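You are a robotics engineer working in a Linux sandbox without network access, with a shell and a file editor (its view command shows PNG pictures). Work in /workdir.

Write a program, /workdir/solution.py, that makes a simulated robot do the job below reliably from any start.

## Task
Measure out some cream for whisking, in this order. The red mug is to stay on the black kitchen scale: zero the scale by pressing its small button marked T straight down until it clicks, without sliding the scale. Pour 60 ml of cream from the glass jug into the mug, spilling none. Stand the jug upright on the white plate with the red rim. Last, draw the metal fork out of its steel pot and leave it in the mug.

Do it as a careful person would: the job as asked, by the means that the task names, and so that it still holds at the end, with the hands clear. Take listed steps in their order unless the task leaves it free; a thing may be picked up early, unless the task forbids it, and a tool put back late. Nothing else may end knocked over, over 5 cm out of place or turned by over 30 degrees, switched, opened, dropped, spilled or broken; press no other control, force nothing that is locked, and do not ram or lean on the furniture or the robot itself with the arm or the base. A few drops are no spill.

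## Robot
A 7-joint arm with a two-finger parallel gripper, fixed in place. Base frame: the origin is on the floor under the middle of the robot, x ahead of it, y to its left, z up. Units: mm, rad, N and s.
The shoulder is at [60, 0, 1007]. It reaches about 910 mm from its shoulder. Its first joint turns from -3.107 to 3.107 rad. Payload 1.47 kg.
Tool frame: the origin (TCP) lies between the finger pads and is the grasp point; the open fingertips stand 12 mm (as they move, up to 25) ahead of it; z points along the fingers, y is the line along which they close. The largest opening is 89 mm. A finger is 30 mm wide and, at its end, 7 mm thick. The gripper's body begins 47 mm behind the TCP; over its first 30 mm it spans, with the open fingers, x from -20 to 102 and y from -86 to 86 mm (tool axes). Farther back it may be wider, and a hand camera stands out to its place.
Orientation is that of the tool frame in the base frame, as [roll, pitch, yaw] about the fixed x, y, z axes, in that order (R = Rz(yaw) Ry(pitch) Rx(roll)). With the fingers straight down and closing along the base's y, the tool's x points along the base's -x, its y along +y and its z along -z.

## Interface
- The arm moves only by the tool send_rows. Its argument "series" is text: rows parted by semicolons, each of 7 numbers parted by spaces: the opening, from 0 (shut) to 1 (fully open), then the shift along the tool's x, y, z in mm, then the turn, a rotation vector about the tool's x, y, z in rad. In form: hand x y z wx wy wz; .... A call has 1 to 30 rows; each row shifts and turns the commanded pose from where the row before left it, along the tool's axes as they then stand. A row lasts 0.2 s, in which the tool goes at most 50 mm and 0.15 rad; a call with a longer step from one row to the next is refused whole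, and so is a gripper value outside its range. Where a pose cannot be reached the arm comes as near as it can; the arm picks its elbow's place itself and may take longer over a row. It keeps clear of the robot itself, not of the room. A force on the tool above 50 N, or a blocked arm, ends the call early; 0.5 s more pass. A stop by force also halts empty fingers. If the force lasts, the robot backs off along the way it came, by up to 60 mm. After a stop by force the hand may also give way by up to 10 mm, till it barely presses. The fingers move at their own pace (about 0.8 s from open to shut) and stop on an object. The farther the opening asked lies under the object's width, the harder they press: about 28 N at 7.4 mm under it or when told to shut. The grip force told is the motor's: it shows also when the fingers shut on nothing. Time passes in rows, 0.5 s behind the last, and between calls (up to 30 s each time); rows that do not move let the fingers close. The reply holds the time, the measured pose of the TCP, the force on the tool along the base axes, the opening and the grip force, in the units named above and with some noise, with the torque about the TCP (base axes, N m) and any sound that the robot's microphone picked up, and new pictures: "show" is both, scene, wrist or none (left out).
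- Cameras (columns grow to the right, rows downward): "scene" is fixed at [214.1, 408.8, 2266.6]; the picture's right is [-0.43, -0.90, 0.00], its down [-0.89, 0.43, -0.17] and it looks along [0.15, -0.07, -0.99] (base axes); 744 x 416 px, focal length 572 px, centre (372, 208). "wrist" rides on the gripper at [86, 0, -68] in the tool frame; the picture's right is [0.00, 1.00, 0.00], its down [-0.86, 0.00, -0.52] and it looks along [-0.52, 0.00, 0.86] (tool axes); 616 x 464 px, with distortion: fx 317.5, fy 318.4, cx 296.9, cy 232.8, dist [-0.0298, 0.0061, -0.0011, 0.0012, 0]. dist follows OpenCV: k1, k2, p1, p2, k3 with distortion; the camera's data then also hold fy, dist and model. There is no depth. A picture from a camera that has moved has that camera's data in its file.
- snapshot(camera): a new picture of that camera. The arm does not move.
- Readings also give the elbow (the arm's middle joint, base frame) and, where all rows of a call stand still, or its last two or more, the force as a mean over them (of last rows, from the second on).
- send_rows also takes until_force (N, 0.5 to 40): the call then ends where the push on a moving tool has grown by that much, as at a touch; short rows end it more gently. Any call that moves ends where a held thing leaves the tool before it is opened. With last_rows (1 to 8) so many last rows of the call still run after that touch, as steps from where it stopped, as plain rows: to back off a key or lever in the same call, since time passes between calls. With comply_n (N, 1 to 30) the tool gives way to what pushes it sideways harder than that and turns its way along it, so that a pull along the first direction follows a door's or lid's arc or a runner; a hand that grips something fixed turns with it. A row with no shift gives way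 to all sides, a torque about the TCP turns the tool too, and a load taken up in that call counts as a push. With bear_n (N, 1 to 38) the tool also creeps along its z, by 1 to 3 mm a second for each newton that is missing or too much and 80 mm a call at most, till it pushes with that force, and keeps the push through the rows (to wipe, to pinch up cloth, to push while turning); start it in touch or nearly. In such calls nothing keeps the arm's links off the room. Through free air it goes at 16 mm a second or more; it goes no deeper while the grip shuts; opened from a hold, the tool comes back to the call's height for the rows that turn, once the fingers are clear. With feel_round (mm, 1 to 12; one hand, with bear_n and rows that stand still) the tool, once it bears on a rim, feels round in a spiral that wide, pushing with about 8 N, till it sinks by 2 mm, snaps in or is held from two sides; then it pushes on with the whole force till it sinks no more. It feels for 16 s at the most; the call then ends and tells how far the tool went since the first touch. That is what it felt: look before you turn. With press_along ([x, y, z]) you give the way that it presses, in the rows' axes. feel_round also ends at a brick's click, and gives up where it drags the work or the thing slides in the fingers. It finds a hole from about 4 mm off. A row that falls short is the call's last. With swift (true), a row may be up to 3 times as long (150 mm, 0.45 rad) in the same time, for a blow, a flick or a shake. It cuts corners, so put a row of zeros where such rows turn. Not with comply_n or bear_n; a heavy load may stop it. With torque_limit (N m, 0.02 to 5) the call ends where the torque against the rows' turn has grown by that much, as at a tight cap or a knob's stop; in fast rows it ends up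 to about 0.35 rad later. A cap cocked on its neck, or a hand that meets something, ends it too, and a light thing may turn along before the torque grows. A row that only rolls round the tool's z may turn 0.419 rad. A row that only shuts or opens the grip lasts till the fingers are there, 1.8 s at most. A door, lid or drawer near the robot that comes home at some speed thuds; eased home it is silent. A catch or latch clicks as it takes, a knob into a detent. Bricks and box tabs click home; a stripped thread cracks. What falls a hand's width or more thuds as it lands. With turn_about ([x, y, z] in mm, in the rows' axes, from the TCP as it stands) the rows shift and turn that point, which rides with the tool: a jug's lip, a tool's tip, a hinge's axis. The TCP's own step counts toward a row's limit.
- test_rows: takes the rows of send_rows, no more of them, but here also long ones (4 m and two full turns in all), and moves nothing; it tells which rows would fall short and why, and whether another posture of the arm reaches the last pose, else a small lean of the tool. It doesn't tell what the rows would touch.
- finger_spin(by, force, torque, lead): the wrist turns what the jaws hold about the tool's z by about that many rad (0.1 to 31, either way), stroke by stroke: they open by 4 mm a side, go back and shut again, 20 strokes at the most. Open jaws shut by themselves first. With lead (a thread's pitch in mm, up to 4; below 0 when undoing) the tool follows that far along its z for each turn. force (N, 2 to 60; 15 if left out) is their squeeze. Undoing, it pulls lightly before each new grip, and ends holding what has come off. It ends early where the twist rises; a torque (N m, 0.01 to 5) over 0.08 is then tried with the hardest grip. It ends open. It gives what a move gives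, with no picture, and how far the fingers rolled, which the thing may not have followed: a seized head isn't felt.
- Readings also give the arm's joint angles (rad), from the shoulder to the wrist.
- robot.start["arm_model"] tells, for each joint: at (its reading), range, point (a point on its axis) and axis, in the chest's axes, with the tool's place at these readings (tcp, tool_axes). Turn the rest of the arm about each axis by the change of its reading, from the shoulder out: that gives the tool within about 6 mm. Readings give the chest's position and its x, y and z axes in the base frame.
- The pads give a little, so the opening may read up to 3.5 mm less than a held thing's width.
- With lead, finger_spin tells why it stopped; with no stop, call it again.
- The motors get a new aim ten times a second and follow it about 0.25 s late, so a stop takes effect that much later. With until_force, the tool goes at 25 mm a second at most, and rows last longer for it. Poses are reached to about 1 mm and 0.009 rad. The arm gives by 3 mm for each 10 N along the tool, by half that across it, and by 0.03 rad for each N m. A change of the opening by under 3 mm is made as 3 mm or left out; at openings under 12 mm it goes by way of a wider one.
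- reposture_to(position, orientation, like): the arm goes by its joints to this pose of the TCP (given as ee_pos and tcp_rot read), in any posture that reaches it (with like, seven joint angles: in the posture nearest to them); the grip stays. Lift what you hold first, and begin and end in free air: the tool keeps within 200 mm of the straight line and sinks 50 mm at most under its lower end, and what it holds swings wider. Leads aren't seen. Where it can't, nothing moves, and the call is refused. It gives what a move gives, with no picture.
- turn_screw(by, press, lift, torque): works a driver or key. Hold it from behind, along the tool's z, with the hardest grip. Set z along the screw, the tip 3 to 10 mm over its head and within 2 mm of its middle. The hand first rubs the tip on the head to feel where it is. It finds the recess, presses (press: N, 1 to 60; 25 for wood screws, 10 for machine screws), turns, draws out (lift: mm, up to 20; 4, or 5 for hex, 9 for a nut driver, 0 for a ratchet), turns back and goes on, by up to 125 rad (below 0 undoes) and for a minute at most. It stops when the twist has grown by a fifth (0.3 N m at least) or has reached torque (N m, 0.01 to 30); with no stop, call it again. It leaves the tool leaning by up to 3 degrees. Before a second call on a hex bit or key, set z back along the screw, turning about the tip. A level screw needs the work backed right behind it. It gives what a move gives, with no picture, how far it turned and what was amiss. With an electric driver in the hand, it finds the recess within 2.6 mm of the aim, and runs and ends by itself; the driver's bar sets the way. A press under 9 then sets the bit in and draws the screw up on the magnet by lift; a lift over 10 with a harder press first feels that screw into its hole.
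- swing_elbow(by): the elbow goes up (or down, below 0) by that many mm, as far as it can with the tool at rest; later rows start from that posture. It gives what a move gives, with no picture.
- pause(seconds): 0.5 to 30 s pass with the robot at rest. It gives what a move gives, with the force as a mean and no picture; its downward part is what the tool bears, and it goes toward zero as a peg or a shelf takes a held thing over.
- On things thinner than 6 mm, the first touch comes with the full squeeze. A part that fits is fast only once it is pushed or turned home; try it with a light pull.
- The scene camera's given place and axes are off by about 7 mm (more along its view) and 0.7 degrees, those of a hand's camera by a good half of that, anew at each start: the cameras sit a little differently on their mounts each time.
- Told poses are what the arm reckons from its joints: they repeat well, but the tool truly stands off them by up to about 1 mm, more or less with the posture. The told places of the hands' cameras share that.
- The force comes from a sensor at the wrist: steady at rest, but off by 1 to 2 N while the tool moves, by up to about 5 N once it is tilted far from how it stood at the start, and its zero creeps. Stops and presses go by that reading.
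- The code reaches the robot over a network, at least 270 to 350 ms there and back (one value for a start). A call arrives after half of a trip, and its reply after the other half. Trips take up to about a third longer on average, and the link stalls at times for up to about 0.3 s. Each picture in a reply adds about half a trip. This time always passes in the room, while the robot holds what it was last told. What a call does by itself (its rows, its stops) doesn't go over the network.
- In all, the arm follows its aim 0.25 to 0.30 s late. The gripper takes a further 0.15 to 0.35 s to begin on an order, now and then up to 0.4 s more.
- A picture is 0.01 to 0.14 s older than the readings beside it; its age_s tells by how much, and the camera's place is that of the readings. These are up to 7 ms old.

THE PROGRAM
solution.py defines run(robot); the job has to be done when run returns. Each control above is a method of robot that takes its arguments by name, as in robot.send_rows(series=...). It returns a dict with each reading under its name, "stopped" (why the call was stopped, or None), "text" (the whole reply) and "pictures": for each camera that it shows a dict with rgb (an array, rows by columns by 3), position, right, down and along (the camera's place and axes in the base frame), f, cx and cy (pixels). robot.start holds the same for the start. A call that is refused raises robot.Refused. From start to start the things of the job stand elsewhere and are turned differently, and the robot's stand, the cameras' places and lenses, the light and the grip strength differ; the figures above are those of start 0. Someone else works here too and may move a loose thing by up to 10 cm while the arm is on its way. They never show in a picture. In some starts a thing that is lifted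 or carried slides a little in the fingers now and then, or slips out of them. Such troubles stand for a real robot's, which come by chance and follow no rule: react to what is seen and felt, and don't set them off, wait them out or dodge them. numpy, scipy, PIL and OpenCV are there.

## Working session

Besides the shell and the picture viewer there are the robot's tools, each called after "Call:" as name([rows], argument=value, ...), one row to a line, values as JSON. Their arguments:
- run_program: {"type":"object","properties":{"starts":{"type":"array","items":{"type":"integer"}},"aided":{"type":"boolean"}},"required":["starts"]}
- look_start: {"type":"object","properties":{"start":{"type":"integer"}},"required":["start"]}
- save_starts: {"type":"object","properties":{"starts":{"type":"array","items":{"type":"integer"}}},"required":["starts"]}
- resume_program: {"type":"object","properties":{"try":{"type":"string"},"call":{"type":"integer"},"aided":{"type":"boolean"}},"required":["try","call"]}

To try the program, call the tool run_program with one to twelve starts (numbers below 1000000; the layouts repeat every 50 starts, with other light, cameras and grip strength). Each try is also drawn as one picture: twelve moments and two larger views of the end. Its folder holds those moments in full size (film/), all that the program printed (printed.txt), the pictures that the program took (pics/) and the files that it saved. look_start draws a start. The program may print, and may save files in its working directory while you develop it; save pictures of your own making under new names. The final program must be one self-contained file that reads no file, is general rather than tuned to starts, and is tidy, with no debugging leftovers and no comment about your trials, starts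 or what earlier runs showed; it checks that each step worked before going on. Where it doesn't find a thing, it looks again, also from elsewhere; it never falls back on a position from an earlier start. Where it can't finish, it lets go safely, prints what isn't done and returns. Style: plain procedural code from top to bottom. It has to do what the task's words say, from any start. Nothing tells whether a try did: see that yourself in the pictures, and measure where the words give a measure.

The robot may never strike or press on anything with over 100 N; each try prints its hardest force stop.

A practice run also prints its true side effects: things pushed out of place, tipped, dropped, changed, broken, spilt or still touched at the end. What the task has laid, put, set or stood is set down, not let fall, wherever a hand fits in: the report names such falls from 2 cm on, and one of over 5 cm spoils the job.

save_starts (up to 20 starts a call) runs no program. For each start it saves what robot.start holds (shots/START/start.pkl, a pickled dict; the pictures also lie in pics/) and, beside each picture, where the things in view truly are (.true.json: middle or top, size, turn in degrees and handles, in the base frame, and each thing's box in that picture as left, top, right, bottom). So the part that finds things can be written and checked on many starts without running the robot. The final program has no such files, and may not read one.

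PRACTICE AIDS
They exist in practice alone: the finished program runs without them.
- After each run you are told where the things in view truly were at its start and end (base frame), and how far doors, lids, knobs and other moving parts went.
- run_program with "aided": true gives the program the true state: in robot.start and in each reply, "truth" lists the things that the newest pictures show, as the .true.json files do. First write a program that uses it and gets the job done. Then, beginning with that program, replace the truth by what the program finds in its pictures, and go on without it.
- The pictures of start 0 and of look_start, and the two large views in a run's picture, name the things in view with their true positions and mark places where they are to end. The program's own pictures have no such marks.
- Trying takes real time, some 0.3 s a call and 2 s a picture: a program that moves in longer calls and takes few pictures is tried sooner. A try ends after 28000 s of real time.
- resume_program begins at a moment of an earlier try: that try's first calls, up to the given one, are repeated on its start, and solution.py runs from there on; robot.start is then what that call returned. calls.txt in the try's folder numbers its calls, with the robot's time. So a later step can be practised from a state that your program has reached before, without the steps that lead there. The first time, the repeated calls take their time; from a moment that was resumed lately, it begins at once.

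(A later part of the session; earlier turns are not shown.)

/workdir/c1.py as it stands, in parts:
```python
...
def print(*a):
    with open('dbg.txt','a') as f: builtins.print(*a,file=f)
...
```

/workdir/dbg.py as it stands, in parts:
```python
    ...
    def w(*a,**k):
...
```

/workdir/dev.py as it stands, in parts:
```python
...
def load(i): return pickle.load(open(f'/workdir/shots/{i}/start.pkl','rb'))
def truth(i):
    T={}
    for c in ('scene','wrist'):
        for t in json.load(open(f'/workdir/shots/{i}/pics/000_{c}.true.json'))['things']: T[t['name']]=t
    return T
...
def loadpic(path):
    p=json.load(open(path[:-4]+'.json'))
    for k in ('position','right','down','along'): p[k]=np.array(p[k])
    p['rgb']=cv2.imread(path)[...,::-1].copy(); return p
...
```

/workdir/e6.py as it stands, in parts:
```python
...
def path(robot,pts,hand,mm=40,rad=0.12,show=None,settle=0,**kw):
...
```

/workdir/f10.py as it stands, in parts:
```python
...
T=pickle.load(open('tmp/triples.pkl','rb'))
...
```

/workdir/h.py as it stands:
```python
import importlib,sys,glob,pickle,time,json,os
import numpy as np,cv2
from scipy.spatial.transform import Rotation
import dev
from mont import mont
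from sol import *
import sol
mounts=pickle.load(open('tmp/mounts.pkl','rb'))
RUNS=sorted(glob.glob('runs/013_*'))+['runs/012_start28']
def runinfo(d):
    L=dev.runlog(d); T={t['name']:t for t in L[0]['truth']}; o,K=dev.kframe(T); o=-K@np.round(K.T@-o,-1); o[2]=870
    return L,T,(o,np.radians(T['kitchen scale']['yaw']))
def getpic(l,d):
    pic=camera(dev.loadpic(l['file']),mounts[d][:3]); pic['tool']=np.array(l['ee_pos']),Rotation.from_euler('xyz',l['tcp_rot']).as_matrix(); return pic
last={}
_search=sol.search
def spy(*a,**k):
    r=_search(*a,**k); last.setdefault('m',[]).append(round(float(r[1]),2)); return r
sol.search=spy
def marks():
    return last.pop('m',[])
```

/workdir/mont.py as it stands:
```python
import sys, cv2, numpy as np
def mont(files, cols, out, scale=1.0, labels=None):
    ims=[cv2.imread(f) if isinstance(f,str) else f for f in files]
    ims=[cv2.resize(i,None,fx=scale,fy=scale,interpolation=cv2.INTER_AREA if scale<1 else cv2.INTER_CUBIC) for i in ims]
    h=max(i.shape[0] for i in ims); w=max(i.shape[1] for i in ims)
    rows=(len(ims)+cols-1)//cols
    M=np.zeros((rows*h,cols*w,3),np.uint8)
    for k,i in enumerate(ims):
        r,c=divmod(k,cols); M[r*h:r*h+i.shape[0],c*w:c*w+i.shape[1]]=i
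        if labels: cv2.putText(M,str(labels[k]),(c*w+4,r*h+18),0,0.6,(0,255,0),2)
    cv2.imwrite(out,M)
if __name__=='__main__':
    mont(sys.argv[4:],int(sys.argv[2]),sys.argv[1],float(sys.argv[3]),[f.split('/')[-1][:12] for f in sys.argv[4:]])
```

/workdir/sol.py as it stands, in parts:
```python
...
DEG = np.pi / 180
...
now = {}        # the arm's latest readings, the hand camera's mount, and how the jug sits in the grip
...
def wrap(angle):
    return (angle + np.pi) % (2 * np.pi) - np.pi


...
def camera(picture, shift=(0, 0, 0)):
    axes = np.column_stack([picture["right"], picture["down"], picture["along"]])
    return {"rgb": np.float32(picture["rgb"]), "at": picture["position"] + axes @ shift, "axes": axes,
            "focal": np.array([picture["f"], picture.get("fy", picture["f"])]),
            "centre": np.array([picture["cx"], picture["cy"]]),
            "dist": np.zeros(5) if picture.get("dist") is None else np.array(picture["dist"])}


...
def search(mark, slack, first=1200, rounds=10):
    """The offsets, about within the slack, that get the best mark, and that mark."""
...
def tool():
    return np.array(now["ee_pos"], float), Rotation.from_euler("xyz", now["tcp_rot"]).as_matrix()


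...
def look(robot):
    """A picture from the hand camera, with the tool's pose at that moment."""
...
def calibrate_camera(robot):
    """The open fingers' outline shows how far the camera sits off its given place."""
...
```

```bash
cd /workdir && cat g7.py; cat g6_drv.py | head -60; for s in 3 36; do echo "=== $s"; cat runs/029_start$s/printed.txt; cut -c1-200 runs/029_start$s/dbg.txt | grep -v -E "read_display|spot_scale|track_jug|fit_handle|find_mug" | head -70; done
```

```text
import sys,dev
tab={}
for a in sys.argv[1:]:
    n,*v=a.split(':'); tab[tuple(float(round(x)) for x in dev.load(int(n)%50)['ee_pos'])]=[int(x) for x in v]
d=open('g4_drv.py').read(); d=d[:d.index('def run(robot)')]
d+='''
_move2=move
def move(robot,way,opening,**k):
    if _arm.get("J") and now.get("jug_from") and len(way)==1 and k.get("mm")==12 and opening==0 and abs((way[0][0]-tool()[0])[2]-60)<8:
        J=_arm.pop("J"); _move(robot,[carrying(now["jug_from"],0,J)],0,mm=12)
        steer(robot,[(tool()[0]+15*UP,tool()[1])],17,mm=5); fingers_to(robot,0)
        raise Trouble("JUG DROPPED at %d"%J)
    _move2(robot,way,opening,**k)
_run0=run
def run(robot):
    point=np.array(robot.start["ee_pos"])
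    _arm["J"],_arm["H"]=min(TAB.items(),key=lambda kv:np.linalg.norm(np.array(kv[0])-point))[1]
    _run0(robot)
'''
open('solution.py','w').write(open('sol.py').read()+'TAB=%r\n'%tab+d+open('dbg.py').read().replace('>600','>520'))

def run(robot):
    now.update(robot.start, camera_shift=np.zeros(3), slip=np.zeros(4), jug_from=None, first_tilt=45 * DEG)
    point, axes = tool()
    wrist = camera(robot.start["pictures"]["wrist"])
    now.update(camera_at=(wrist["at"] - point) @ axes, camera_axes=axes.T @ wrist["axes"])
    scale=find_scale(robot); scale=zero_scale(robot,scale)
    for k in range(4):
        try:
            plate=survey_plate(robot,scale); scale,mug,_=survey_scale(robot,scale)
            take_jug(robot,scale,find_jug(robot,scale)); print("display",pour_cream(robot,scale,mug)); stand_jug_on_plate(robot,scale,plate); break
        except Trouble as t:
            print(t); let_go_safely(robot)
    try:
        scale,mug,_=survey_scale(robot,scale); print("display later",weigh(robot,scale)[0])
        ax=hand(scale[1]+45*DEG,62*DEG); p=mug+80*UP
        move(robot,[(p-90*ax[:,2]+40*UP,ax),(p-80*ax[:,2],ax)],OPEN,mm=30); move(robot,[(p,ax)],OPEN,mm=12); fingers_to(robot,0)
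        q=beside((p,scale[1]),[-60,110,110])
        move(robot,[(p+110*UP,ax),(q,ax)],0,mm=25)
        way=[(q,ax@yaw(a*DEG)) for a in (-60,-120,-170)]
        steer(robot,way,0,rad=0.08); robot.pause(seconds=8); print("mug tilt",np.degrees(np.arccos((tool()[1]@ax.T@UP)[2])).round())
        steer(robot,[way[1],way[0],(q,ax),(p+110*UP,ax),(p+8*UP,ax)],0,mm=25); steer(robot,[(p-5*UP,ax)],0,mm=2,until_force=4); fingers_to(robot,OPEN)
        steer(robot,[(p-80*ax[:,2],ax)],OPEN,mm=20)
        pic=overview(robot,scale,[0,-60,340]); print("display emptied",read_display(pic,scale))
    except Trouble as t: print(t)
=== 3
While trying to pour the cream: JUG DROPPED at 62.
While trying to pour the cream: the jug's handle does not come round.
Poured 60 g of cream.
While trying to put the fork in the mug: DROPPED at 80.
All done.
 calibrate_camera t6 p2 -> None [0.85] cpu0.7
find_scale t6 p2 -> ([404.2, 264.0, 879.5],5.491)  cpu2.1
 survey_scale t12 p4 -> (([395.4, 268.6, 869.0],5.493),[409.2, 281.7, 869.0],pic) [0.77] cpu1.6
 find_button t12 p4 -> [373.0, 169.2, 890.0] [0.63] 
 find_button t18 p5 -> [373.3, 170.1, 890.0] [0.82] 
 # call 13 [373.4, 170.3, 913.7] [-0.8, 0.0, 2.1] click stopped in row 10: the force on the tool changed by as much as was ask
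zero_scale t28 p6 -> ([395.4, 268.6, 869.0],5.493)  cpu2.0
find_plate t32 p7 -> [504.9, 56.4, 869.0] [0.46] 
survey_scale t37 p9 -> (([395.5, 268.4, 869.6],5.494),[409.2, 281.6, 869.6],pic) [0.77] cpu1.5
 spot_jug t42 p10 -> ([322.9, 540.2, 869.6],[274.2, 362.2, 869.6])  
find_jug t49 p13 -> ([317.7, 527.9, 869.6],1.745) [0.74] cpu0.8
 turn_jug t68 p14 -> ([275.7, 389.0, 869.6],0.293) [0.48] 
  face_handle t78 p16 -> ([274.2, 394.3, 869.6],0.346) [0.66] 
  face_handle t80 p17 -> ([274.5, 394.2, 869.6],0.328) [0.65] 
 lift_jug t88 p19 -> None  cpu1.1
take_jug t88 p19 -> None [0.74] cpu1.6
pour_cream t94 p19 -> !! Trouble JUG DROPPED at 62  
let_go_safely t98 p19 -> None  
find_plate t105 p20 -> [505.0, 56.7, 869.6] [0.46] 
survey_scale t111 p22 -> (([395.6, 268.0, 868.2],5.490),[409.4, 281.5, 868.2],pic) [0.75] cpu1.1
 spot_jug t116 p23 -> ([277.7, 376.4, 868.2],[478.6, 18.5, 868.2])  
find_jug t123 p26 -> ([273.7, 380.1, 868.2],-0.681) [0.74] cpu0.7
 turn_jug t138 p27 -> ([276.3, 389.2, 868.2],0.289) [0.45] 
 turn_jug t159 p29 -> ([276.3, 389.2, 868.2],0.289) [0.51] 
 turn_jug t178 p31 -> ([276.3, 389.2, 868.2],0.289) [0.46] 
 turn_jug t199 p33 -> ([276.3, 389.2, 868.2],0.289) [0.45] 
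 turn_jug t219 p35 -> ([276.3, 389.2, 868.2],0.289) [0.45] 
take_jug t224 p36 -> !! Trouble the jug's handle does not come round [0.76, 0.77, 0.78, 0.78, 0.79] cpu2.5
let_go_safely t228 p36 -> None  
find_plate t231 p37 -> [505.1, 56.4, 868.2] [0.47] 
survey_scale t237 p39 -> (([395.6, 268.6, 868.1],5.491),[409.5, 281.8, 868.1],pic) [0.75] cpu1.6
 spot_jug t240 p40 -> ([291.8, 385.3, 868.1],[478.8, 19.1, 868.1])  
find_jug t249 p43 -> ([289.4, 387.1, 868.1],2.251) [0.75] cpu1.1
 turn_jug t268 p44 -> ([276.2, 389.6, 868.1],0.290) [0.42] 
  face_handle t278 p46 -> ([279.7, 388.8, 868.1],0.273) [0.59] 
  face_handle t280 p47 -> ([282.4, 389.3, 868.1],0.290) [0.5] 
 lift_jug t288 p49 -> None  cpu1.0
take_jug t288 p49 -> None [0.79] cpu1.6
 dose t348 p75 -> 1.108  cpu13.6
pour_cream t355 p77 -> 60  cpu15.0
 carry_way t355 p78 -> (([212.7, 291.9, 1148.7],M),([474.4, 76.6, 1148.7],M),([474.4, 76.6, 1045.7],M))  
 find_plate t365 p79 -> [505.6, 56.8, 868.2] [0.34] 
  # call 233 [479.9, 77.5, 1010.5] [0.6, 0.1, -2.3]  stopped in row 15: the force on the tool changed by as much as was ask
  # call 236 [441.1, 97.6, 977.6] [0.9, -0.1, -2.0]  stopped in row 3: the force on the tool changed by as much as was aske
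 set_jug_down t379 p80 -> None  
 face_handle t380 p81 -> ([504.7, 58.2, 876.2],-0.549) [0.49] 
 find_plate t380 p82 -> [504.4, 57.2, 868.2] [0.41] 
stand_jug_on_plate t380 p82 -> None  cpu1.6
 survey_scale t391 p84 -> (([395.3, 268.5, 869.4],5.495),[408.9, 281.4, 869.4],pic) [0.74] cpu1.4
fork_is_in_mug t391 p85 -> (False,[408.9, 281.4, 869.4])  cpu1.6
  fit_fork t405 p89 -> tip [-10.0, -53.0, 182.0] down [0.1, 0.48, -0.87] across [0.99, -0.16, 0.02] [0.27, 0.34, 0.4, -0.0, 0.27] cpu7.0
 find_fork t405 p89 -> ([515.8, 516.3, 868.1],[506.2, 463.3, 1049.7],M) [0.82, 0.76, 0.68, 0.74] cpu8.6
 fork_grip t405 p89 -> ([506.5, 464.7, 1047.1],M) tilt 29  
draw_fork t425 p89 -> !! Trouble DROPPED at 80  cpu8.7
let_go_safely t429 p89 -> None  
 survey_scale t436 p91 -> (([395.7, 268.6, 869.4],5.493),[409.2, 281.4, 869.4],pic) [0.75] cpu0.7
fork_is_in_mug t436 p92 -> (False,[409.2, 281.4, 869.4])  cpu0.9
  fit_fork t448 p96 -> tip [51.0, -10.0, 194.0] down [-0.37, -0.05, -0.93] across [-0.4, -0.89, 0.2] [0.33, 0.28, 0.22, -0.0, 0.19] cpu7.6
 find_fork t448 p96 -> ([514.9, 516.4, 868.1],[565.7, 506.3, 1062.2],M) [0.77, 0.7, 0.67, 0.69] cpu8.9
 fork_grip t448 p96 -> ([559.7, 505.6, 1047.1],M) tilt 60  
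 track_fork t473 p97 -> None tip [17.0, 0.0, -3.6] swing 81  
draw_fork t476 p97 -> 7.551  cpu9.0
 track_fork t476 p98 -> None tip [17.0, 0.0, -3.6] swing 81  
 track_fork t479 p99 -> None tip [17.0, 0.0, -3.6] swing 81  
  # call 293 [429.2, 342.5, 1059.4] [0.1, -0.5, 0.5]  stopped in row 10: the force on the tool changed by as much as was ask
  # call 294 [428.9, 343.0, 1059.2] [0.4, 0.3, 0.9]  stopped in row 3: the force on the tool changed by as much as was aske
 stand_fork t494 p99 -> True  
put_fork_in_mug t494 p99 -> None  
 survey_scale t505 p101 -> (([395.6, 268.7, 869.0],5.492),[409.3, 281.5, 869.0],pic) [0.78] cpu0.9
 fit_fork t505 p102 -> tip [27.0, 81.0, 180.0] down [-0.18, -0.59, -0.79] across [0.87, -0.47, 0.15] [0.64, 0.81, 0.84, 0.83, 0.72] cpu2.9
=== 36
While trying to pour the cream: the hand was stopped on its way.
While trying to pour the cream: the hand was stopped on its way.
While trying to pour the cream: JUG DROPPED at 50.
Poured 60 g of cream.
While trying to put the fork in the mug: DROPPED at 130.
CUT
 calibrate_camera t7 p2 -> None [0.88] cpu0.6
find_scale t7 p2 -> ([360.8, 374.6, 878.7],5.499)  cpu1.8
 survey_scale t13 p4 -> (([362.4, 375.9, 868.8],5.498),[375.4, 388.9, 868.8],pic) [0.81] cpu1.6
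 find_button t13 p4 -> [340.3, 276.4, 889.8] [0.61] 
 find_button t19 p5 -> [340.1, 275.0, 889.8] [0.82] 
 # call 13 [340.3, 275.4, 913.0] [0.0, -0.5, 2.0] click stopped in row 10: the force on the tool changed by as much as was ask
zero_scale t29 p6 -> ([362.4, 375.9, 868.8],5.498)  cpu2.1
find_plate t33 p7 -> [488.0, 154.5, 868.8] [0.48] cpu0.6
survey_scale t41 p9 -> (([362.5, 375.5, 869.2],5.496),[375.5, 388.7, 869.2],pic) [0.8] cpu1.6
 spot_jug t46 p10 -> ([221.3, 511.6, 869.2],[331.1, 208.7, 869.2])  
find_jug t54 p13 -> ([219.8, 511.7, 869.2],-0.559) [0.77] cpu0.8
 turn_jug t69 p14 -> ([242.5, 496.0, 869.2],0.295) [0.52] 
  face_handle t80 p16 -> ([248.1, 499.2, 869.2],0.207) [0.59] 
  face_handle t82 p17 -> ([250.4, 499.4, 869.2],0.207) [0.49] 
  # call 49 [180.0, 484.6, 968.3] [0.0, 0.1, 1.3]  stopped in row 5: the force on the tool changed by as much as was aske
 lift_jug t85 p17 -> !! Trouble the hand was stopped on its way  
take_jug t85 p17 -> !! Trouble the hand was stopped on its way [0.82] cpu0.8
let_go_safely t89 p17 -> None  
find_plate t96 p18 -> [487.8, 154.2, 869.2] [0.48] 
survey_scale t102 p20 -> (([362.7, 375.8, 868.7],5.496),[375.8, 389.0, 868.7],pic) [0.78] cpu1.7
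 spot_jug t106 p21 -> ([249.8, 494.8, 868.7],[325.6, 220.3, 868.7])  
find_jug t113 p24 -> ([248.1, 499.0, 868.7],-0.942) [0.75] cpu0.8
 turn_jug t129 p25 -> ([242.8, 496.2, 868.7],0.295) [0.5] 
 turn_jug t150 p27 -> ([242.8, 496.2, 868.7],0.295) [0.53] 
 turn_jug t171 p29 -> ([242.8, 496.2, 868.7],0.295) [0.5] 
 turn_jug t192 p31 -> ([242.8, 496.2, 868.7],0.295) [0.49] 
  # call 115 [288.8, 473.4, 1012.0] [0.5, 0.1, 0.9]  stopped in row 5: the force on the tool changed by as much as was aske
 turn_jug t204 p33 -> !! Trouble the hand was stopped on its way [0.56] 
take_jug t204 p33 -> !! Trouble the hand was stopped on its way [0.81, 0.82, 0.83, 0.84] cpu1.9
let_go_safely t208 p33 -> None  
find_plate t214 p34 -> [488.0, 154.6, 868.7] [0.49] cpu0.5
survey_scale t220 p36 -> (([362.2, 375.4, 868.6],5.495),[375.4, 388.4, 868.6],pic) [0.77] cpu1.2
 spot_jug t224 p37 -> ([255.1, 494.5, 868.6],[325.0, 219.9, 868.6])  
find_jug t231 p40 -> ([251.8, 496.8, 868.6],2.356) [0.76] cpu0.8
 turn_jug t251 p41 -> ([242.4, 496.0, 868.6],0.294) [0.53] 
  face_handle t262 p43 -> ([243.8, 496.9, 868.6],0.276) [0.57] 
  face_handle t264 p44 -> ([246.3, 496.9, 868.6],0.259) [0.51] 
 lift_jug t272 p46 -> None  cpu1.2
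take_jug t272 p46 -> None [0.79] cpu1.7
pour_cream t278 p46 -> !! Trouble JUG DROPPED at 50  
let_go_safely t282 p46 -> None  
find_plate t289 p47 -> [488.2, 154.3, 868.6] [0.48] cpu0.6
survey_scale t295 p49 -> (([362.5, 375.4, 868.4],5.497),[375.5, 388.7, 868.4],pic) [0.77] cpu1.5
 spot_jug t299 p50 -> ([232.5, 488.6, 868.4],[322.8, 222.7, 868.4])  
find_jug t306 p53 -> ([229.4, 489.8, 868.4],0.209) [0.78] cpu0.9
  face_handle t310 p54 -> ([231.1, 489.8, 868.4],0.244) [0.57] 
  face_handle t312 p55 -> ([233.1, 491.0, 868.4],0.244) [0.52] 
 lift_jug t321 p57 -> None  cpu1.0
take_jug t321 p57 -> None  cpu1.0
 dose t391 p86 -> 1.123  cpu15.2
pour_cream t397 p88 -> 60  cpu16.9
 carry_way t397 p89 -> (([178.1, 396.7, 1144.8],M),([459.6, 170.6, 1144.8],M),([459.6, 170.6, 1041.8],M))  
 find_plate t407 p90 -> [486.7, 152.1, 868.6] [0.35] 
  # call 258 [457.9, 168.6, 1008.8] [0.3, -0.2, -2.3]  stopped in row 14: the force on the tool changed by as much as was ask
  # call 261 [422.8, 188.2, 976.3] [0.3, -0.3, -2.5]  stopped in row 3: the force on the tool changed by as much as was aske
 set_jug_down t422 p91 -> None  
 face_handle t423 p92 -> ([488.4, 152.5, 876.6],-0.491) [0.49] 
 find_plate t423 p93 -> [486.4, 152.4, 868.6] [0.42] 
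stand_jug_on_plate t423 p93 -> None  cpu1.6
 survey_scale t435 p95 -> (([362.9, 375.7, 869.5],5.494),[375.7, 388.5, 869.5],pic) [0.8] cpu1.7
fork_is_in_mug t435 p96 -> (False,[375.7, 388.5, 869.5])  cpu1.9
  fit_fork t449 p100 -> tip [-10.0, -57.0, 181.0] down [0.1, 0.48, -0.87] across [0.99, -0.09, 0.06] [0.27, 0.4, 0.4, -0.0, 0.29] cpu7.1
 find_fork t449 p100 -> ([482.3, 623.4, 868.4],[472.4, 566.8, 1049.7],M) [0.82, 0.75, 0.61, 0.76] cpu9.5
 fork_grip t449 p100 -> ([472.6, 568.1, 1047.4],M) tilt 29  
 track_fork t468 p101 -> None tip [1.9, 0.1, 1.8] swing 0 [0.75] cpu1.8
draw_fork t474 p101 -> !! Trouble DROPPED at 130  cpu11.5
let_go_safely t477 p101 -> None  
 survey_scale t485 p103 -> (([362.6, 375.6, 869.4],5.495),[375.4, 388.6, 869.4],pic) [0.8] cpu2.2
fork_is_in_mug t485 p104 -> (False,[375.4, 388.6, 869.4])  cpu2.4
  fit_fork t502 p108 -> tip [-14.0, -38.0, 206.0] down [0.04, 0.11, -0.99] across [0.95, -0.31, 0.0] [0.43, 0.44, 0.18, 0.0, -0.0] cpu8.9
```

```bash
cd /workdir && cat pics.py; ls runs/029_start36/pics | head -50; python pics.py runs/029_start36 3 1.0 15 16 17 22 23 24 && echo ok
```

```text
import sys,glob
from mont import mont
# usage: pics.py run out cols scale n1 n2 ... (p-numbers from dbg.txt)
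d=sys.argv[1]; F=sorted(glob.glob(d+'/pics/*_wrist.png'))
ns=[int(x) for x in sys.argv[4:]]
mont([F[n] for n in ns],int(sys.argv[2]),'tmp/m.png',float(sys.argv[3]),ns); print(len(F))
000_scene.json
000_scene.png
000_wrist.json
000_wrist.png
004_wrist.json
004_wrist.png
005_wrist.json
005_wrist.png
007_wrist.json
007_wrist.png
010_wrist.json
010_wrist.png
014_wrist.json
014_wrist.png
021_wrist.json
021_wrist.png
024_wrist.json
024_wrist.png
027_wrist.json
027_wrist.png
029_wrist.json
029_wrist.png
033_wrist.json
033_wrist.png
036_wrist.json
036_wrist.png
038_wrist.json
038_wrist.png
041_wrist.json
041_wrist.png
043_wrist.json
043_wrist.png
055_wrist.json
055_wrist.png
059_wrist.json
059_wrist.png
061_wrist.json
061_wrist.png
071_wrist.json
071_wrist.png
073_wrist.json
073_wrist.png
076_wrist.json
076_wrist.png
079_wrist.json
079_wrist.png
082_wrist.json
082_wrist.png
084_wrist.json
084_wrist.png
109
ok
```

View /workdir/tmp/m.png

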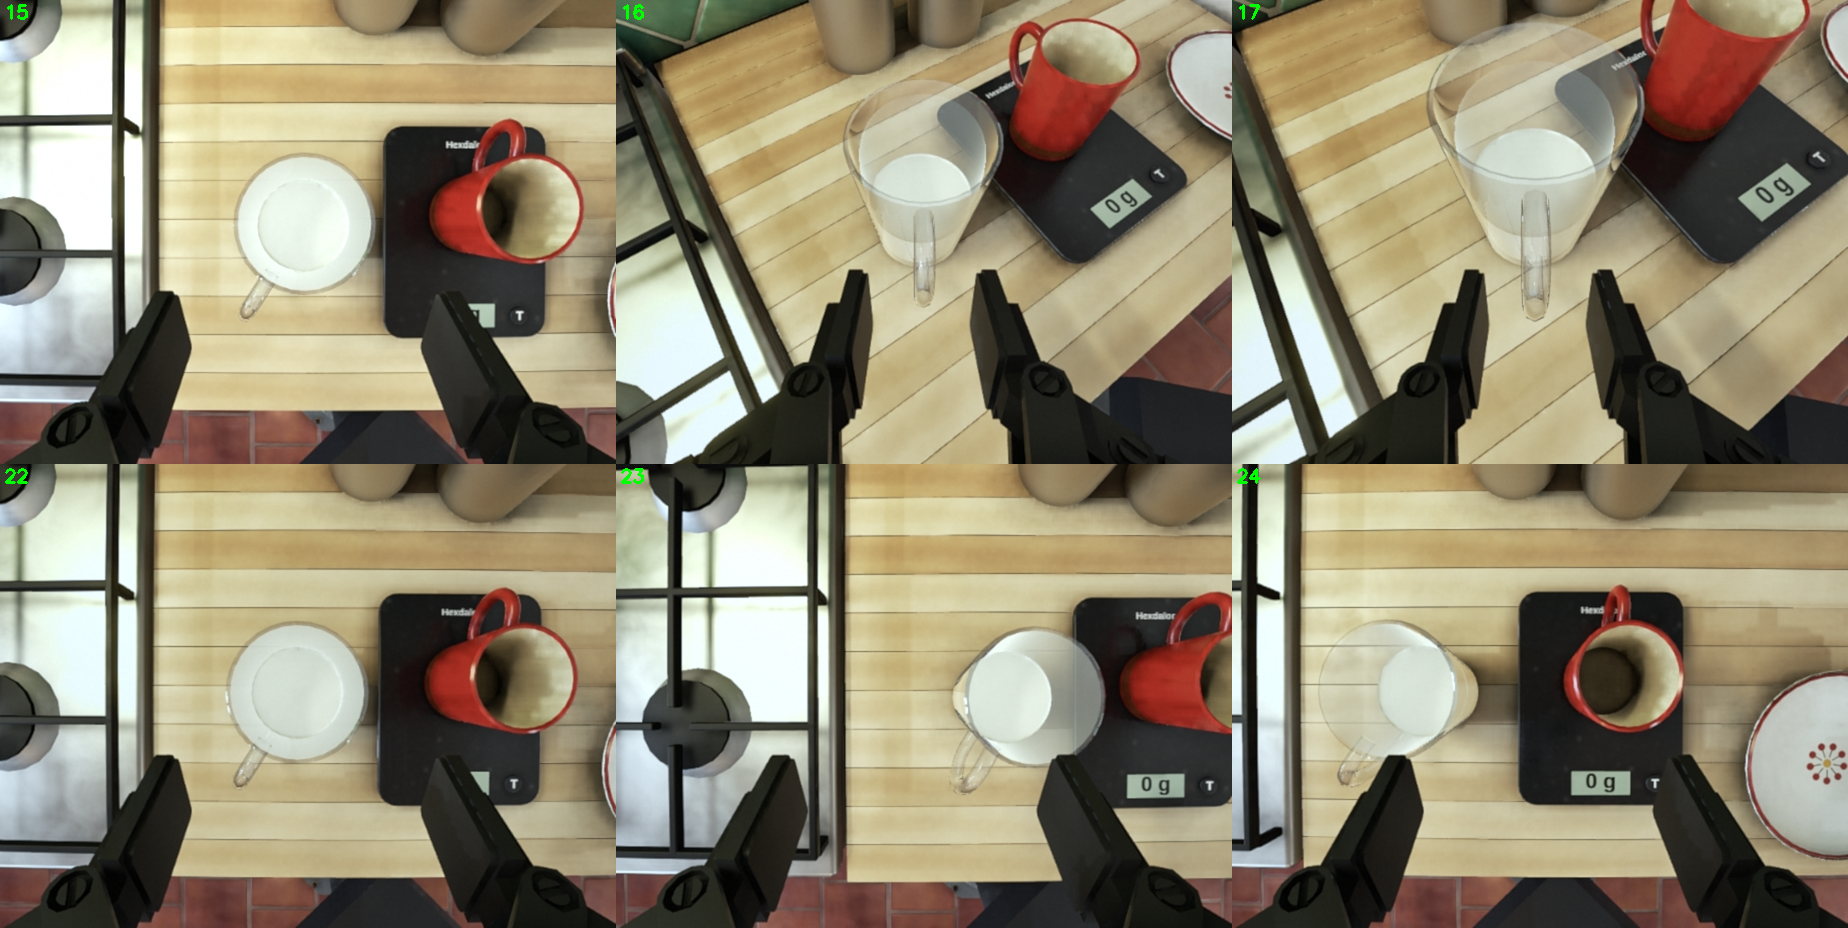

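```bash
cd /workdir && cat dev.py | head -60; cat runs/029_start36/pics/071_wrist.json | head -c 1500; grep -n "camera_shift\|calibrate" runs/029_start36/dbg.txt | head
```

```text
import json,pickle,numpy as np,cv2,os
def load(i): return pickle.load(open(f'/workdir/shots/{i}/start.pkl','rb'))
def truth(i):
    T={}
    for c in ('scene','wrist'):
        for t in json.load(open(f'/workdir/shots/{i}/pics/000_{c}.true.json'))['things']: T[t['name']]=t
    return T
def kframe(T):
    s=T['kitchen scale']; a=np.radians(s['yaw'])
    R=np.array([[np.cos(a),-np.sin(a),0],[np.sin(a),np.cos(a),0],[0,0,1]])
    return np.array([s['centre'][0],s['centre'][1],0.]),R
def project(pic,P):
    P=np.asarray(P,float)-pic['position']
    z=P@np.array(pic['along']); z=np.where(z>1,z,1e-3)
    x=P@np.array(pic['right'])/z; y=P@np.array(pic['down'])/z
    if pic.get('dist') is not None:
        k1,k2,p1,p2,k3=pic['dist']; x=np.clip(x,-3,3);y=np.clip(y,-3,3); r2=x*x+y*y; g=1+r2*(k1+r2*(k2+r2*k3))
        x,y=x*g+2*p1*x*y+p2*(r2+2*x*x),y*g+p1*(r2+2*y*y)+2*p2*x*y
    return np.stack([pic['f']*x+pic['cx'],pic.get('fy',pic['f'])*y+pic['cy']],-1)
def rect(pic,o,eu,ev,ur,vr,step):
    u=np.arange(ur[0],ur[1],step); v=np.arange(vr[1],vr[0],-step)
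    P=o+u[None,:,None]*eu+v[:,None,None]*ev
    q=project(pic,P).astype(np.float32)
    return cv2.remap(np.ascontiguousarray(pic['rgb'][...,::-1]),q[...,0],q[...,1],cv2.INTER_CUBIC)
def loadpic(path):
    p=json.load(open(path[:-4]+'.json'))
    for k in ('position','right','down','along'): p[k]=np.array(p[k])
    p['rgb']=cv2.imread(path)[...,::-1].copy(); return p
import glob
def runlog(d):
    L=json.load(open(d+'/log.json')); F=sorted(glob.glob(d+'/pics/*_wrist.png'))[1:]
    assert len(L)==len(F),(d,len(L),len(F))
    for l,f in zip(L,F): l['file']=f
    return L
{"position": [390.6, 262.5, 1368.7], "right": [0.7056, -0.7086, 0.0034], "down": [-0.7086, -0.7056, 0.0015], "along": [0.0014, -0.0035, -1.0], "f": 317.5, "cx": 296.9, "cy": 232.8, "fy": 318.4, "dist": [-0.0298, 0.0061, -0.0011, 0.0012, 0], "model": "radial", "age_s": 0.034}2: calibrate_camera t7 p2 -> None [0.88] cpu0.6
```

```bash
cd /workdir && cat f18.py; cat mont.py; for s in 5 34 35; do echo "=== $s"; cat runs/029_start$s/printed.txt; cut -c1-170 runs/029_start$s/dbg.txt | grep -E "find_jug|turn_jug|face_handle|lift_jug|take_jug|# call" | head -24; done
```

```text
from h import *
T=pickle.load(open('tmp/triples2.pkl','rb'))
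def job(a):
    s,i=a; V=[({**p,'rgb':np.float32(p['rgb'])},f) for p,f in T[s][i]]; (tip,ax),m=fit_fork(V,POT); return '%s %d tip %s lean %.0f down %s across %.0f %s'%(s,i,tip.round(),np.degrees(np.arccos(-ax[2,2])),ax[:2,2].round(2),np.degrees(np.arctan2(ax[0,1],-ax[1,1]))%180,marks()[1::2])
if __name__=='__main__':
    from multiprocessing import Pool
    J=[(s,0) for s in T if s.startswith('024')]+[('022_23',1),('022_28',1),('023_34',1),('023_34',2),('024_39',1),('024_34',2),('023_37',2),('023_37',3),('023_39',2),('023_39',3)]
    print('\n'.join(Pool(2).map(job,J)))
import sys, cv2, numpy as np
def mont(files, cols, out, scale=1.0, labels=None):
    ims=[cv2.imread(f) if isinstance(f,str) else f for f in files]
    ims=[cv2.resize(i,None,fx=scale,fy=scale,interpolation=cv2.INTER_AREA if scale<1 else cv2.INTER_CUBIC) for i in ims]
    h=max(i.shape[0] for i in ims); w=max(i.shape[1] for i in ims)
    rows=(len(ims)+cols-1)//cols
    M=np.zeros((rows*h,cols*w,3),np.uint8)
    for k,i in enumerate(ims):
        r,c=divmod(k,cols); M[r*h:r*h+i.shape[0],c*w:c*w+i.shape[1]]=i
        if labels: cv2.putText(M,str(labels[k]),(c*w+4,r*h+18),0,0.6,(0,255,0),2)
    cv2.imwrite(out,M)
if __name__=='__main__':
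    mont(sys.argv[4:],int(sys.argv[2]),sys.argv[1],float(sys.argv[3]),[f.split('/')[-1][:12] for f in sys.argv[4:]])
=== 5
While trying to pour the cream: JUG DROPPED at 62.
While trying to pour the cream: the hand was stopped on its way.
Poured 60 g of cream.
While trying to put the fork in the mug: DROPPED at 80.
While trying to put the fork in the mug: the hand was stopped on its way.
CUT
 # call 13 [338.6, 275.7, 913.6] [-0.1, -0.2, 2.3] click stopped in row 10: the force on the tool changed by as much as was ask
find_jug t51 p13 -> ([239.9, 630.3, 869.3],2.880) [0.72] cpu0.9
 turn_jug t74 p14 -> ([241.5, 496.7, 869.3],0.288) [0.51] 
  face_handle t84 p16 -> ([246.5, 500.5, 869.3],0.375) [0.64] 
  face_handle t86 p17 -> ([247.1, 501.3, 869.3],0.375) [0.56] 
 lift_jug t94 p19 -> None  cpu1.1
take_jug t94 p19 -> None [0.8] cpu1.6
find_jug t127 p26 -> ([241.3, 498.7, 869.3],-0.995) [0.77] cpu0.8
 turn_jug t144 p27 -> ([241.3, 496.5, 869.3],0.290) [0.48] 
 turn_jug t165 p29 -> ([241.3, 496.5, 869.3],0.290) [0.51] 
 turn_jug t185 p31 -> ([241.3, 496.5, 869.3],0.290) [0.52] 
  # call 111 [287.8, 471.7, 1011.9] [0.3, -0.3, 0.7]  stopped in row 5: the force on the tool changed by as much as was aske
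 turn_jug t197 p33 -> !! Trouble the hand was stopped on its way [0.49] 
take_jug t197 p33 -> !! Trouble the hand was stopped on its way [0.76, 0.81, 0.8] cpu1.7
find_jug t224 p40 -> ([250.6, 495.6, 868.8],2.286) [0.73] cpu0.9
 turn_jug t243 p41 -> ([242.0, 496.4, 868.8],0.289) [0.51] 
  face_handle t254 p43 -> ([241.6, 495.0, 868.8],0.271) [0.59] 
  face_handle t256 p44 -> ([242.1, 496.3, 868.8],0.271) [0.57] 
 lift_jug t264 p46 -> None  cpu1.1
take_jug t264 p46 -> None [0.76] cpu1.7
  # call 224 [530.4, 194.9, 1009.5] [-0.8, 0.4, -1.4]  stopped in row 14: the force on the tool changed by as much as was ask
  # call 227 [490.0, 207.0, 976.6] [-0.9, 1.0, -0.5]  stopped in row 3: the force on the tool changed by as much as was aske
 face_handle t368 p82 -> ([559.4, 184.1, 877.3],-0.316) [0.47] 
 # call 276 [462.7, 561.0, 1119.3] [4.2, 4.7, 0.4]  stopped in row 4: the held thing left the tool; the commanded pose is 
=== 34
While trying to pour the cream: JUG DROPPED at 62.
While trying to pour the cream: the jug's handle does not come round.
Poured 61 g of cream.
While trying to put the fork in the mug: DROPPED at 80.
All done.
 # call 13 [373.8, 312.3, 912.9] [-0.4, -0.3, 2.0] click stopped in row 10: the force on the tool changed by as much as was ask
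find_jug t49 p13 -> ([259.2, 578.4, 868.7],0.471) [0.72] cpu0.7
 turn_jug t64 p14 -> ([275.7, 532.2, 868.7],0.292) [0.46] 
  face_handle t73 p16 -> ([280.1, 531.7, 868.7],0.310) [0.63] 
  face_handle t75 p17 -> ([279.5, 532.4, 868.7],0.292) [0.55] 
 lift_jug t83 p19 -> None  cpu1.2
take_jug t83 p19 -> None [0.75] cpu1.6
find_jug t119 p26 -> ([274.7, 535.0, 868.1],-0.873) [0.68] cpu0.8
 turn_jug t136 p27 -> ([275.3, 532.1, 868.1],0.297) [0.5] 
 turn_jug t157 p29 -> ([275.3, 532.1, 868.1],0.297) [0.49] 
 turn_jug t177 p31 -> ([275.3, 532.1, 868.1],0.297) [0.49] 
 turn_jug t197 p33 -> ([275.3, 532.1, 868.1],0.297) [0.45] 
 turn_jug t218 p35 -> ([275.3, 532.1, 868.1],0.297) [0.46] 
take_jug t224 p36 -> !! Trouble the jug's handle does not come round [0.77, 0.77, 0.8, 0.81, 0.82] cpu2.8
find_jug t248 p43 -> ([285.1, 534.1, 868.3],2.286) [0.77] cpu0.9
 turn_jug t268 p44 -> ([275.4, 532.0, 868.3],0.294) [0.5] 
  face_handle t278 p46 -> ([277.5, 531.9, 868.3],0.277) [0.59] 
  face_handle t280 p47 -> ([280.3, 532.2, 868.3],0.312) [0.54] 
 lift_jug t288 p49 -> None  cpu1.0
take_jug t288 p49 -> None [0.73] cpu1.5
  # call 239 [482.3, 229.0, 1017.0] [0.1, 0.5, -2.8]  stopped in row 15: the force on the tool changed by as much as was ask
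  # call 242 [433.2, 251.6, 978.9] [0.4, 0.3, -3.1]  stopped in row 3: the force on the tool changed by as much as was aske
 face_handle t387 p84 -> ([500.1, 220.8, 876.1],-0.445) [0.57] 
  # call 299 [391.9, 368.1, 1045.0] [-0.3, 0.3, 0.8]  stopped in row 18: the force on the tool changed by as much as was ask
=== 35
While trying to pour the cream: JUG DROPPED at 62.
While trying to pour the cream: the hand was stopped on its way.
Poured 59 g of cream.
While trying to put the fork in the mug: DROPPED at 95.
All done.
 # call 13 [338.3, 276.1, 913.9] [-0.3, 0.2, 2.2] click stopped in row 10: the force on the tool changed by as much as was ask
find_jug t48 p13 -> ([281.3, 574.1, 869.6],0.262) [0.7] cpu0.7
 turn_jug t62 p14 -> ([241.1, 494.4, 869.6],0.292) [0.54] 
  face_handle t72 p16 -> ([247.5, 492.5, 869.6],0.274) [0.63] 
  face_handle t74 p17 -> ([247.2, 492.5, 869.6],0.274) [0.54] 
 lift_jug t81 p19 -> None  cpu1.0
take_jug t81 p19 -> None [0.77] cpu1.4
find_jug t116 p26 -> ([243.8, 491.9, 869.8],-0.855) [0.79] cpu1.3
 turn_jug t132 p27 -> ([241.5, 495.0, 869.8],0.288) [0.48] 
 turn_jug t152 p29 -> ([241.5, 495.0, 869.8],0.288) [0.53] 
 turn_jug t172 p31 -> ([241.5, 495.0, 869.8],0.288) [0.47] 
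 turn_jug t192 p33 -> ([241.5, 495.0, 869.8],0.288) [0.48] 
  # call 122 [287.7, 472.8, 1007.5] [-0.2, 0.6, 0.3]  stopped in row 5: the force on the tool changed by as much as was aske
 turn_jug t205 p35 -> !! Trouble the hand was stopped on its way [0.5] 
take_jug t205 p35 -> !! Trouble the hand was stopped on its way [0.78, 0.79, 0.8, 0.78] cpu2.1
find_jug t230 p42 -> ([247.9, 494.3, 868.9],2.286) [0.76] cpu1.0
 turn_jug t249 p43 -> ([241.0, 494.6, 868.9],0.289) [0.44] 
  face_handle t259 p45 -> ([242.7, 494.2, 868.9],0.289) [0.62] 
  face_handle t261 p46 -> ([242.7, 495.0, 868.9],0.307) [0.5] 
 lift_jug t268 p48 -> None  cpu1.1
take_jug t268 p48 -> None [0.74] cpu1.7
  # call 236 [551.7, 252.1, 1009.7] [0.2, 0.9, -2.7]  stopped in row 15: the force on the tool changed by as much as was ask
  # call 239 [511.2, 255.3, 977.0] [0.5, 0.5, -2.4]  stopped in row 4: the force on the tool changed by as much as was aske
 face_handle t373 p84 -> ([584.6, 247.5, 877.8],-0.117) [0.47] 
```

```bash
cd /workdir && cat h.py; cat j3.py | head -40; ls runs | sed 's/_start.*//' | sort | uniq -c | tr '\n' ' '; cat shots/36/pics/000_scene.true.json | python -c "
import json,sys
for t in json.load(sys.stdin)['things']:
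    if 'jug' in t['name']: print(t)"
```

```text
import importlib,sys,glob,pickle,time,json,os
import numpy as np,cv2
from scipy.spatial.transform import Rotation
import dev
from mont import mont
from sol import *
import sol
mounts=pickle.load(open('tmp/mounts.pkl','rb'))
RUNS=sorted(glob.glob('runs/013_*'))+['runs/012_start28']
def runinfo(d):
    L=dev.runlog(d); T={t['name']:t for t in L[0]['truth']}; o,K=dev.kframe(T); o=-K@np.round(K.T@-o,-1); o[2]=870
    return L,T,(o,np.radians(T['kitchen scale']['yaw']))
def getpic(l,d):
    pic=camera(dev.loadpic(l['file']),mounts[d][:3]); pic['tool']=np.array(l['ee_pos']),Rotation.from_euler('xyz',l['tcp_rot']).as_matrix(); return pic
last={}
_search=sol.search
def spy(*a,**k):
    r=_search(*a,**k); last.setdefault('m',[]).append(round(float(r[1]),2)); return r
sol.search=spy
def marks():
    return last.pop('m',[])
from j2 import *
from c1 import hand
from mont import mont
G=hand(0,55*DEG); g=np.array([-76.5,0,100.])
RIM=np.vstack([ring(r,130,60) for r in (44.6,47.4)])
def jug_in_hand(p,R,X):
    J=R@G.T@pitch(X[...,3]); return p+X[...,:3]@(R@G.T).T-J@g,J
def fit(pic,p,R,x0=np.zeros(4)):
    def sc(X):
        c,J=jug_in_hand(p,R,X); return support(pic['f2'],project(pic,place(RIM,c,J))).mean(-1)-0.0004*(X[:,:3]**2).sum(1)
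    return search(sc,x0,[4,1.5,4,12*DEG],2500)
if __name__=='__main__':
  d='runs/012_start28'; L,T,o,K=runinfo(d)
  for l in L:
    if l['width']>13 or l['width']<10 or l['label'][-2:]=='.5' or l['label'] in ('pour%d.0'%k for k in range(51,70,2)): continue
    pic=prep(l,d); p,R=toolof(l); t0=time.time(); x,m=fit(pic,p,R); c,J=jug_in_hand(p,R,x)
    j=[t for t in l['truth'] if t['name']=='cream jug'][0]
    print(l['label'].ljust(9),x[:3].round(1),'%.1f deg %.2f'%(x[3]/DEG,m),'err',(c+J@[-22.5,0,65]-j['centre']).round(1),'tilt %.1f %d'%(np.arccos(J[2,2])/DEG,j['tilt']),'%.2fs'%(time.time()-t0))
  from xlib import CAM_R
  for d in ('runs/009_start22','runs/009_start35'):
    F=sorted(glob.glob(d+'/pics/*_wrist.png')); 
    def tl(raw):
        R=np.column_stack([raw['right'],raw['down'],raw['along']])@CAM_R.T; R=Rotation.from_matrix(R).as_matrix(); return raw['position']-R@[86.3,0,-67.1],R
    raw=dev.loadpic(F[1]); pic=camera(raw); p,R=tl(raw); Fi=((fingers(44.4,(11.7,11.2,14.2,7.6,8.8))@R.T+p)-pic['at'])@pic['axes']; sl=slopes(pic['rgb'][...,1])
    x,m=search(lambda X:agreement(sl,lens(pic,Fi-X[:,None,None]),15).mean(-1),[0,0,0],[8,8,12]); mount=np.r_[x,0,0,0]; print(d,x)
    for f in F[6:35:2]+F[31:35]:
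        raw=dev.loadpic(f); pic=camera(raw,mount); pic['f2']=edges(pic['rgb'][...,2],2,2,0.8); p,R=tl(raw); x,m=fit(pic,p,R)
        print(f[-13:-10],x[:3].round(1),'%.1f deg %.2f'%(x[3]/DEG,m))
      1 003       1 004       1 005       1 006       1 007       3 008       2 009       1 010       1 011       1 012       8 013       2 014       6 015       1 016       1 017       1 018      12 019      12 020       8 021      12 022      12 023      12 024      12 025      12 026      12 027       4 028      12 029 {'name': 'cream jug', 'centre': [200.0, 523.0, 935.0], 'size': [141.0, 96.0, 130.0], 'yaw': 148.0, 'tilt': 0, 'foot_top_z': [870.0, 1000.0], 'box': [293, 279, 347, 356]}
```

```bash
cd /workdir && cat > n1.py <<'EOF'
# dataset of find_jug triples
import re,glob,pickle,os
import numpy as np, dev, sol
from sol import *
class R:
    def __init__(s,f): s.f=f
    def snapshot(s,camera): return {'pictures':{'wrist':dev.loadpic(s.f)}}
def setup(d,F,L):
    s=int(d.split('start')[1]); st=dev.load(s%50)
    now.update(ee_pos=st['ee_pos'],tcp_rot=st['tcp_rot'],camera_shift=np.zeros(3),gripper_width=88.7)
    point,axes=tool(); w=camera(dev.loadpic(F[0])); now.update(camera_at=(w['at']-point)@axes,camera_axes=axes.T@w['axes'])
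    n=[int(re.search(r' p(\d+) ',l).group(1)) for l in L if l.strip().startswith('calibrate_camera') and '!!' not in l][0]
    calibrate_camera(R(F[n])); return s
def job(d):
    if not os.path.exists(d+'/dbg.txt'): return []
    L=open(d+'/dbg.txt').read().splitlines(); F=sorted(glob.glob(d+'/pics/*_wrist.png'))
    if not any(l.startswith('find_jug') for l in L): return []
    s=setup(d,F,L); T=dev.truth(s%50); out=[]; true=np.radians(T['cream jug']['yaw']+180); kind='start'
    for l in L:
        m=re.match(r'\s*(\w+) t\d+ p(\d+) -> \(\[([^\]]*)\],([-\d.]+)\)',l)
        if not m: continue
        name,n,foot,h=m.group(1),int(m.group(2)),np.array(eval(m.group(3))),float(m.group(4))
        if name=='find_jug':
            pics=[look(R(F[k])) for k in (n-2,n-1,n)]
            for p in pics: p['rgb']=np.uint8(p['rgb'])
            out.append(dict(d=d,n=n,foot=foot,h=h,true=true,kind=kind,pics=pics,K=np.radians(T['kitchen scale']['yaw']))); kind='later'
        elif name=='face_handle': true=h
        elif name=='turn_jug': true=np.nan
    return out
if __name__=='__main__':
    from multiprocessing import Pool
    D=[d for d in sorted(glob.glob('runs/0[12]*')) if int(d[5:8])>=19]
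    out=sum(Pool(2).map(job,D),[]); pickle.dump(out,open('tmp/jugs.pkl','wb'))
    print(len(out),len({o['d'].split('start')[1] for o in out}))
    for o in out:
        e=wrap(o['h']-o['true'])/DEG
        if not abs(e)<6: print(o['d'],o['n'],o['kind'],round(e,1) if e==e else e)
EOF
time python n1.py
```

```text
59 28
runs/029_start3 26 later -57.8
runs/029_start3 43 later nan
runs/029_start34 26 later -66.7
runs/029_start34 43 later nan
runs/029_start35 26 later -64.7
runs/029_start35 42 later nan
runs/029_start36 24 later -65.8
runs/029_start36 40 later nan
runs/029_start39 13 start -8.0
runs/029_start5 26 later -78.5
runs/029_start5 40 later nan
real	0m16.536s
user	0m13.563s
sys	0m9.730s
```

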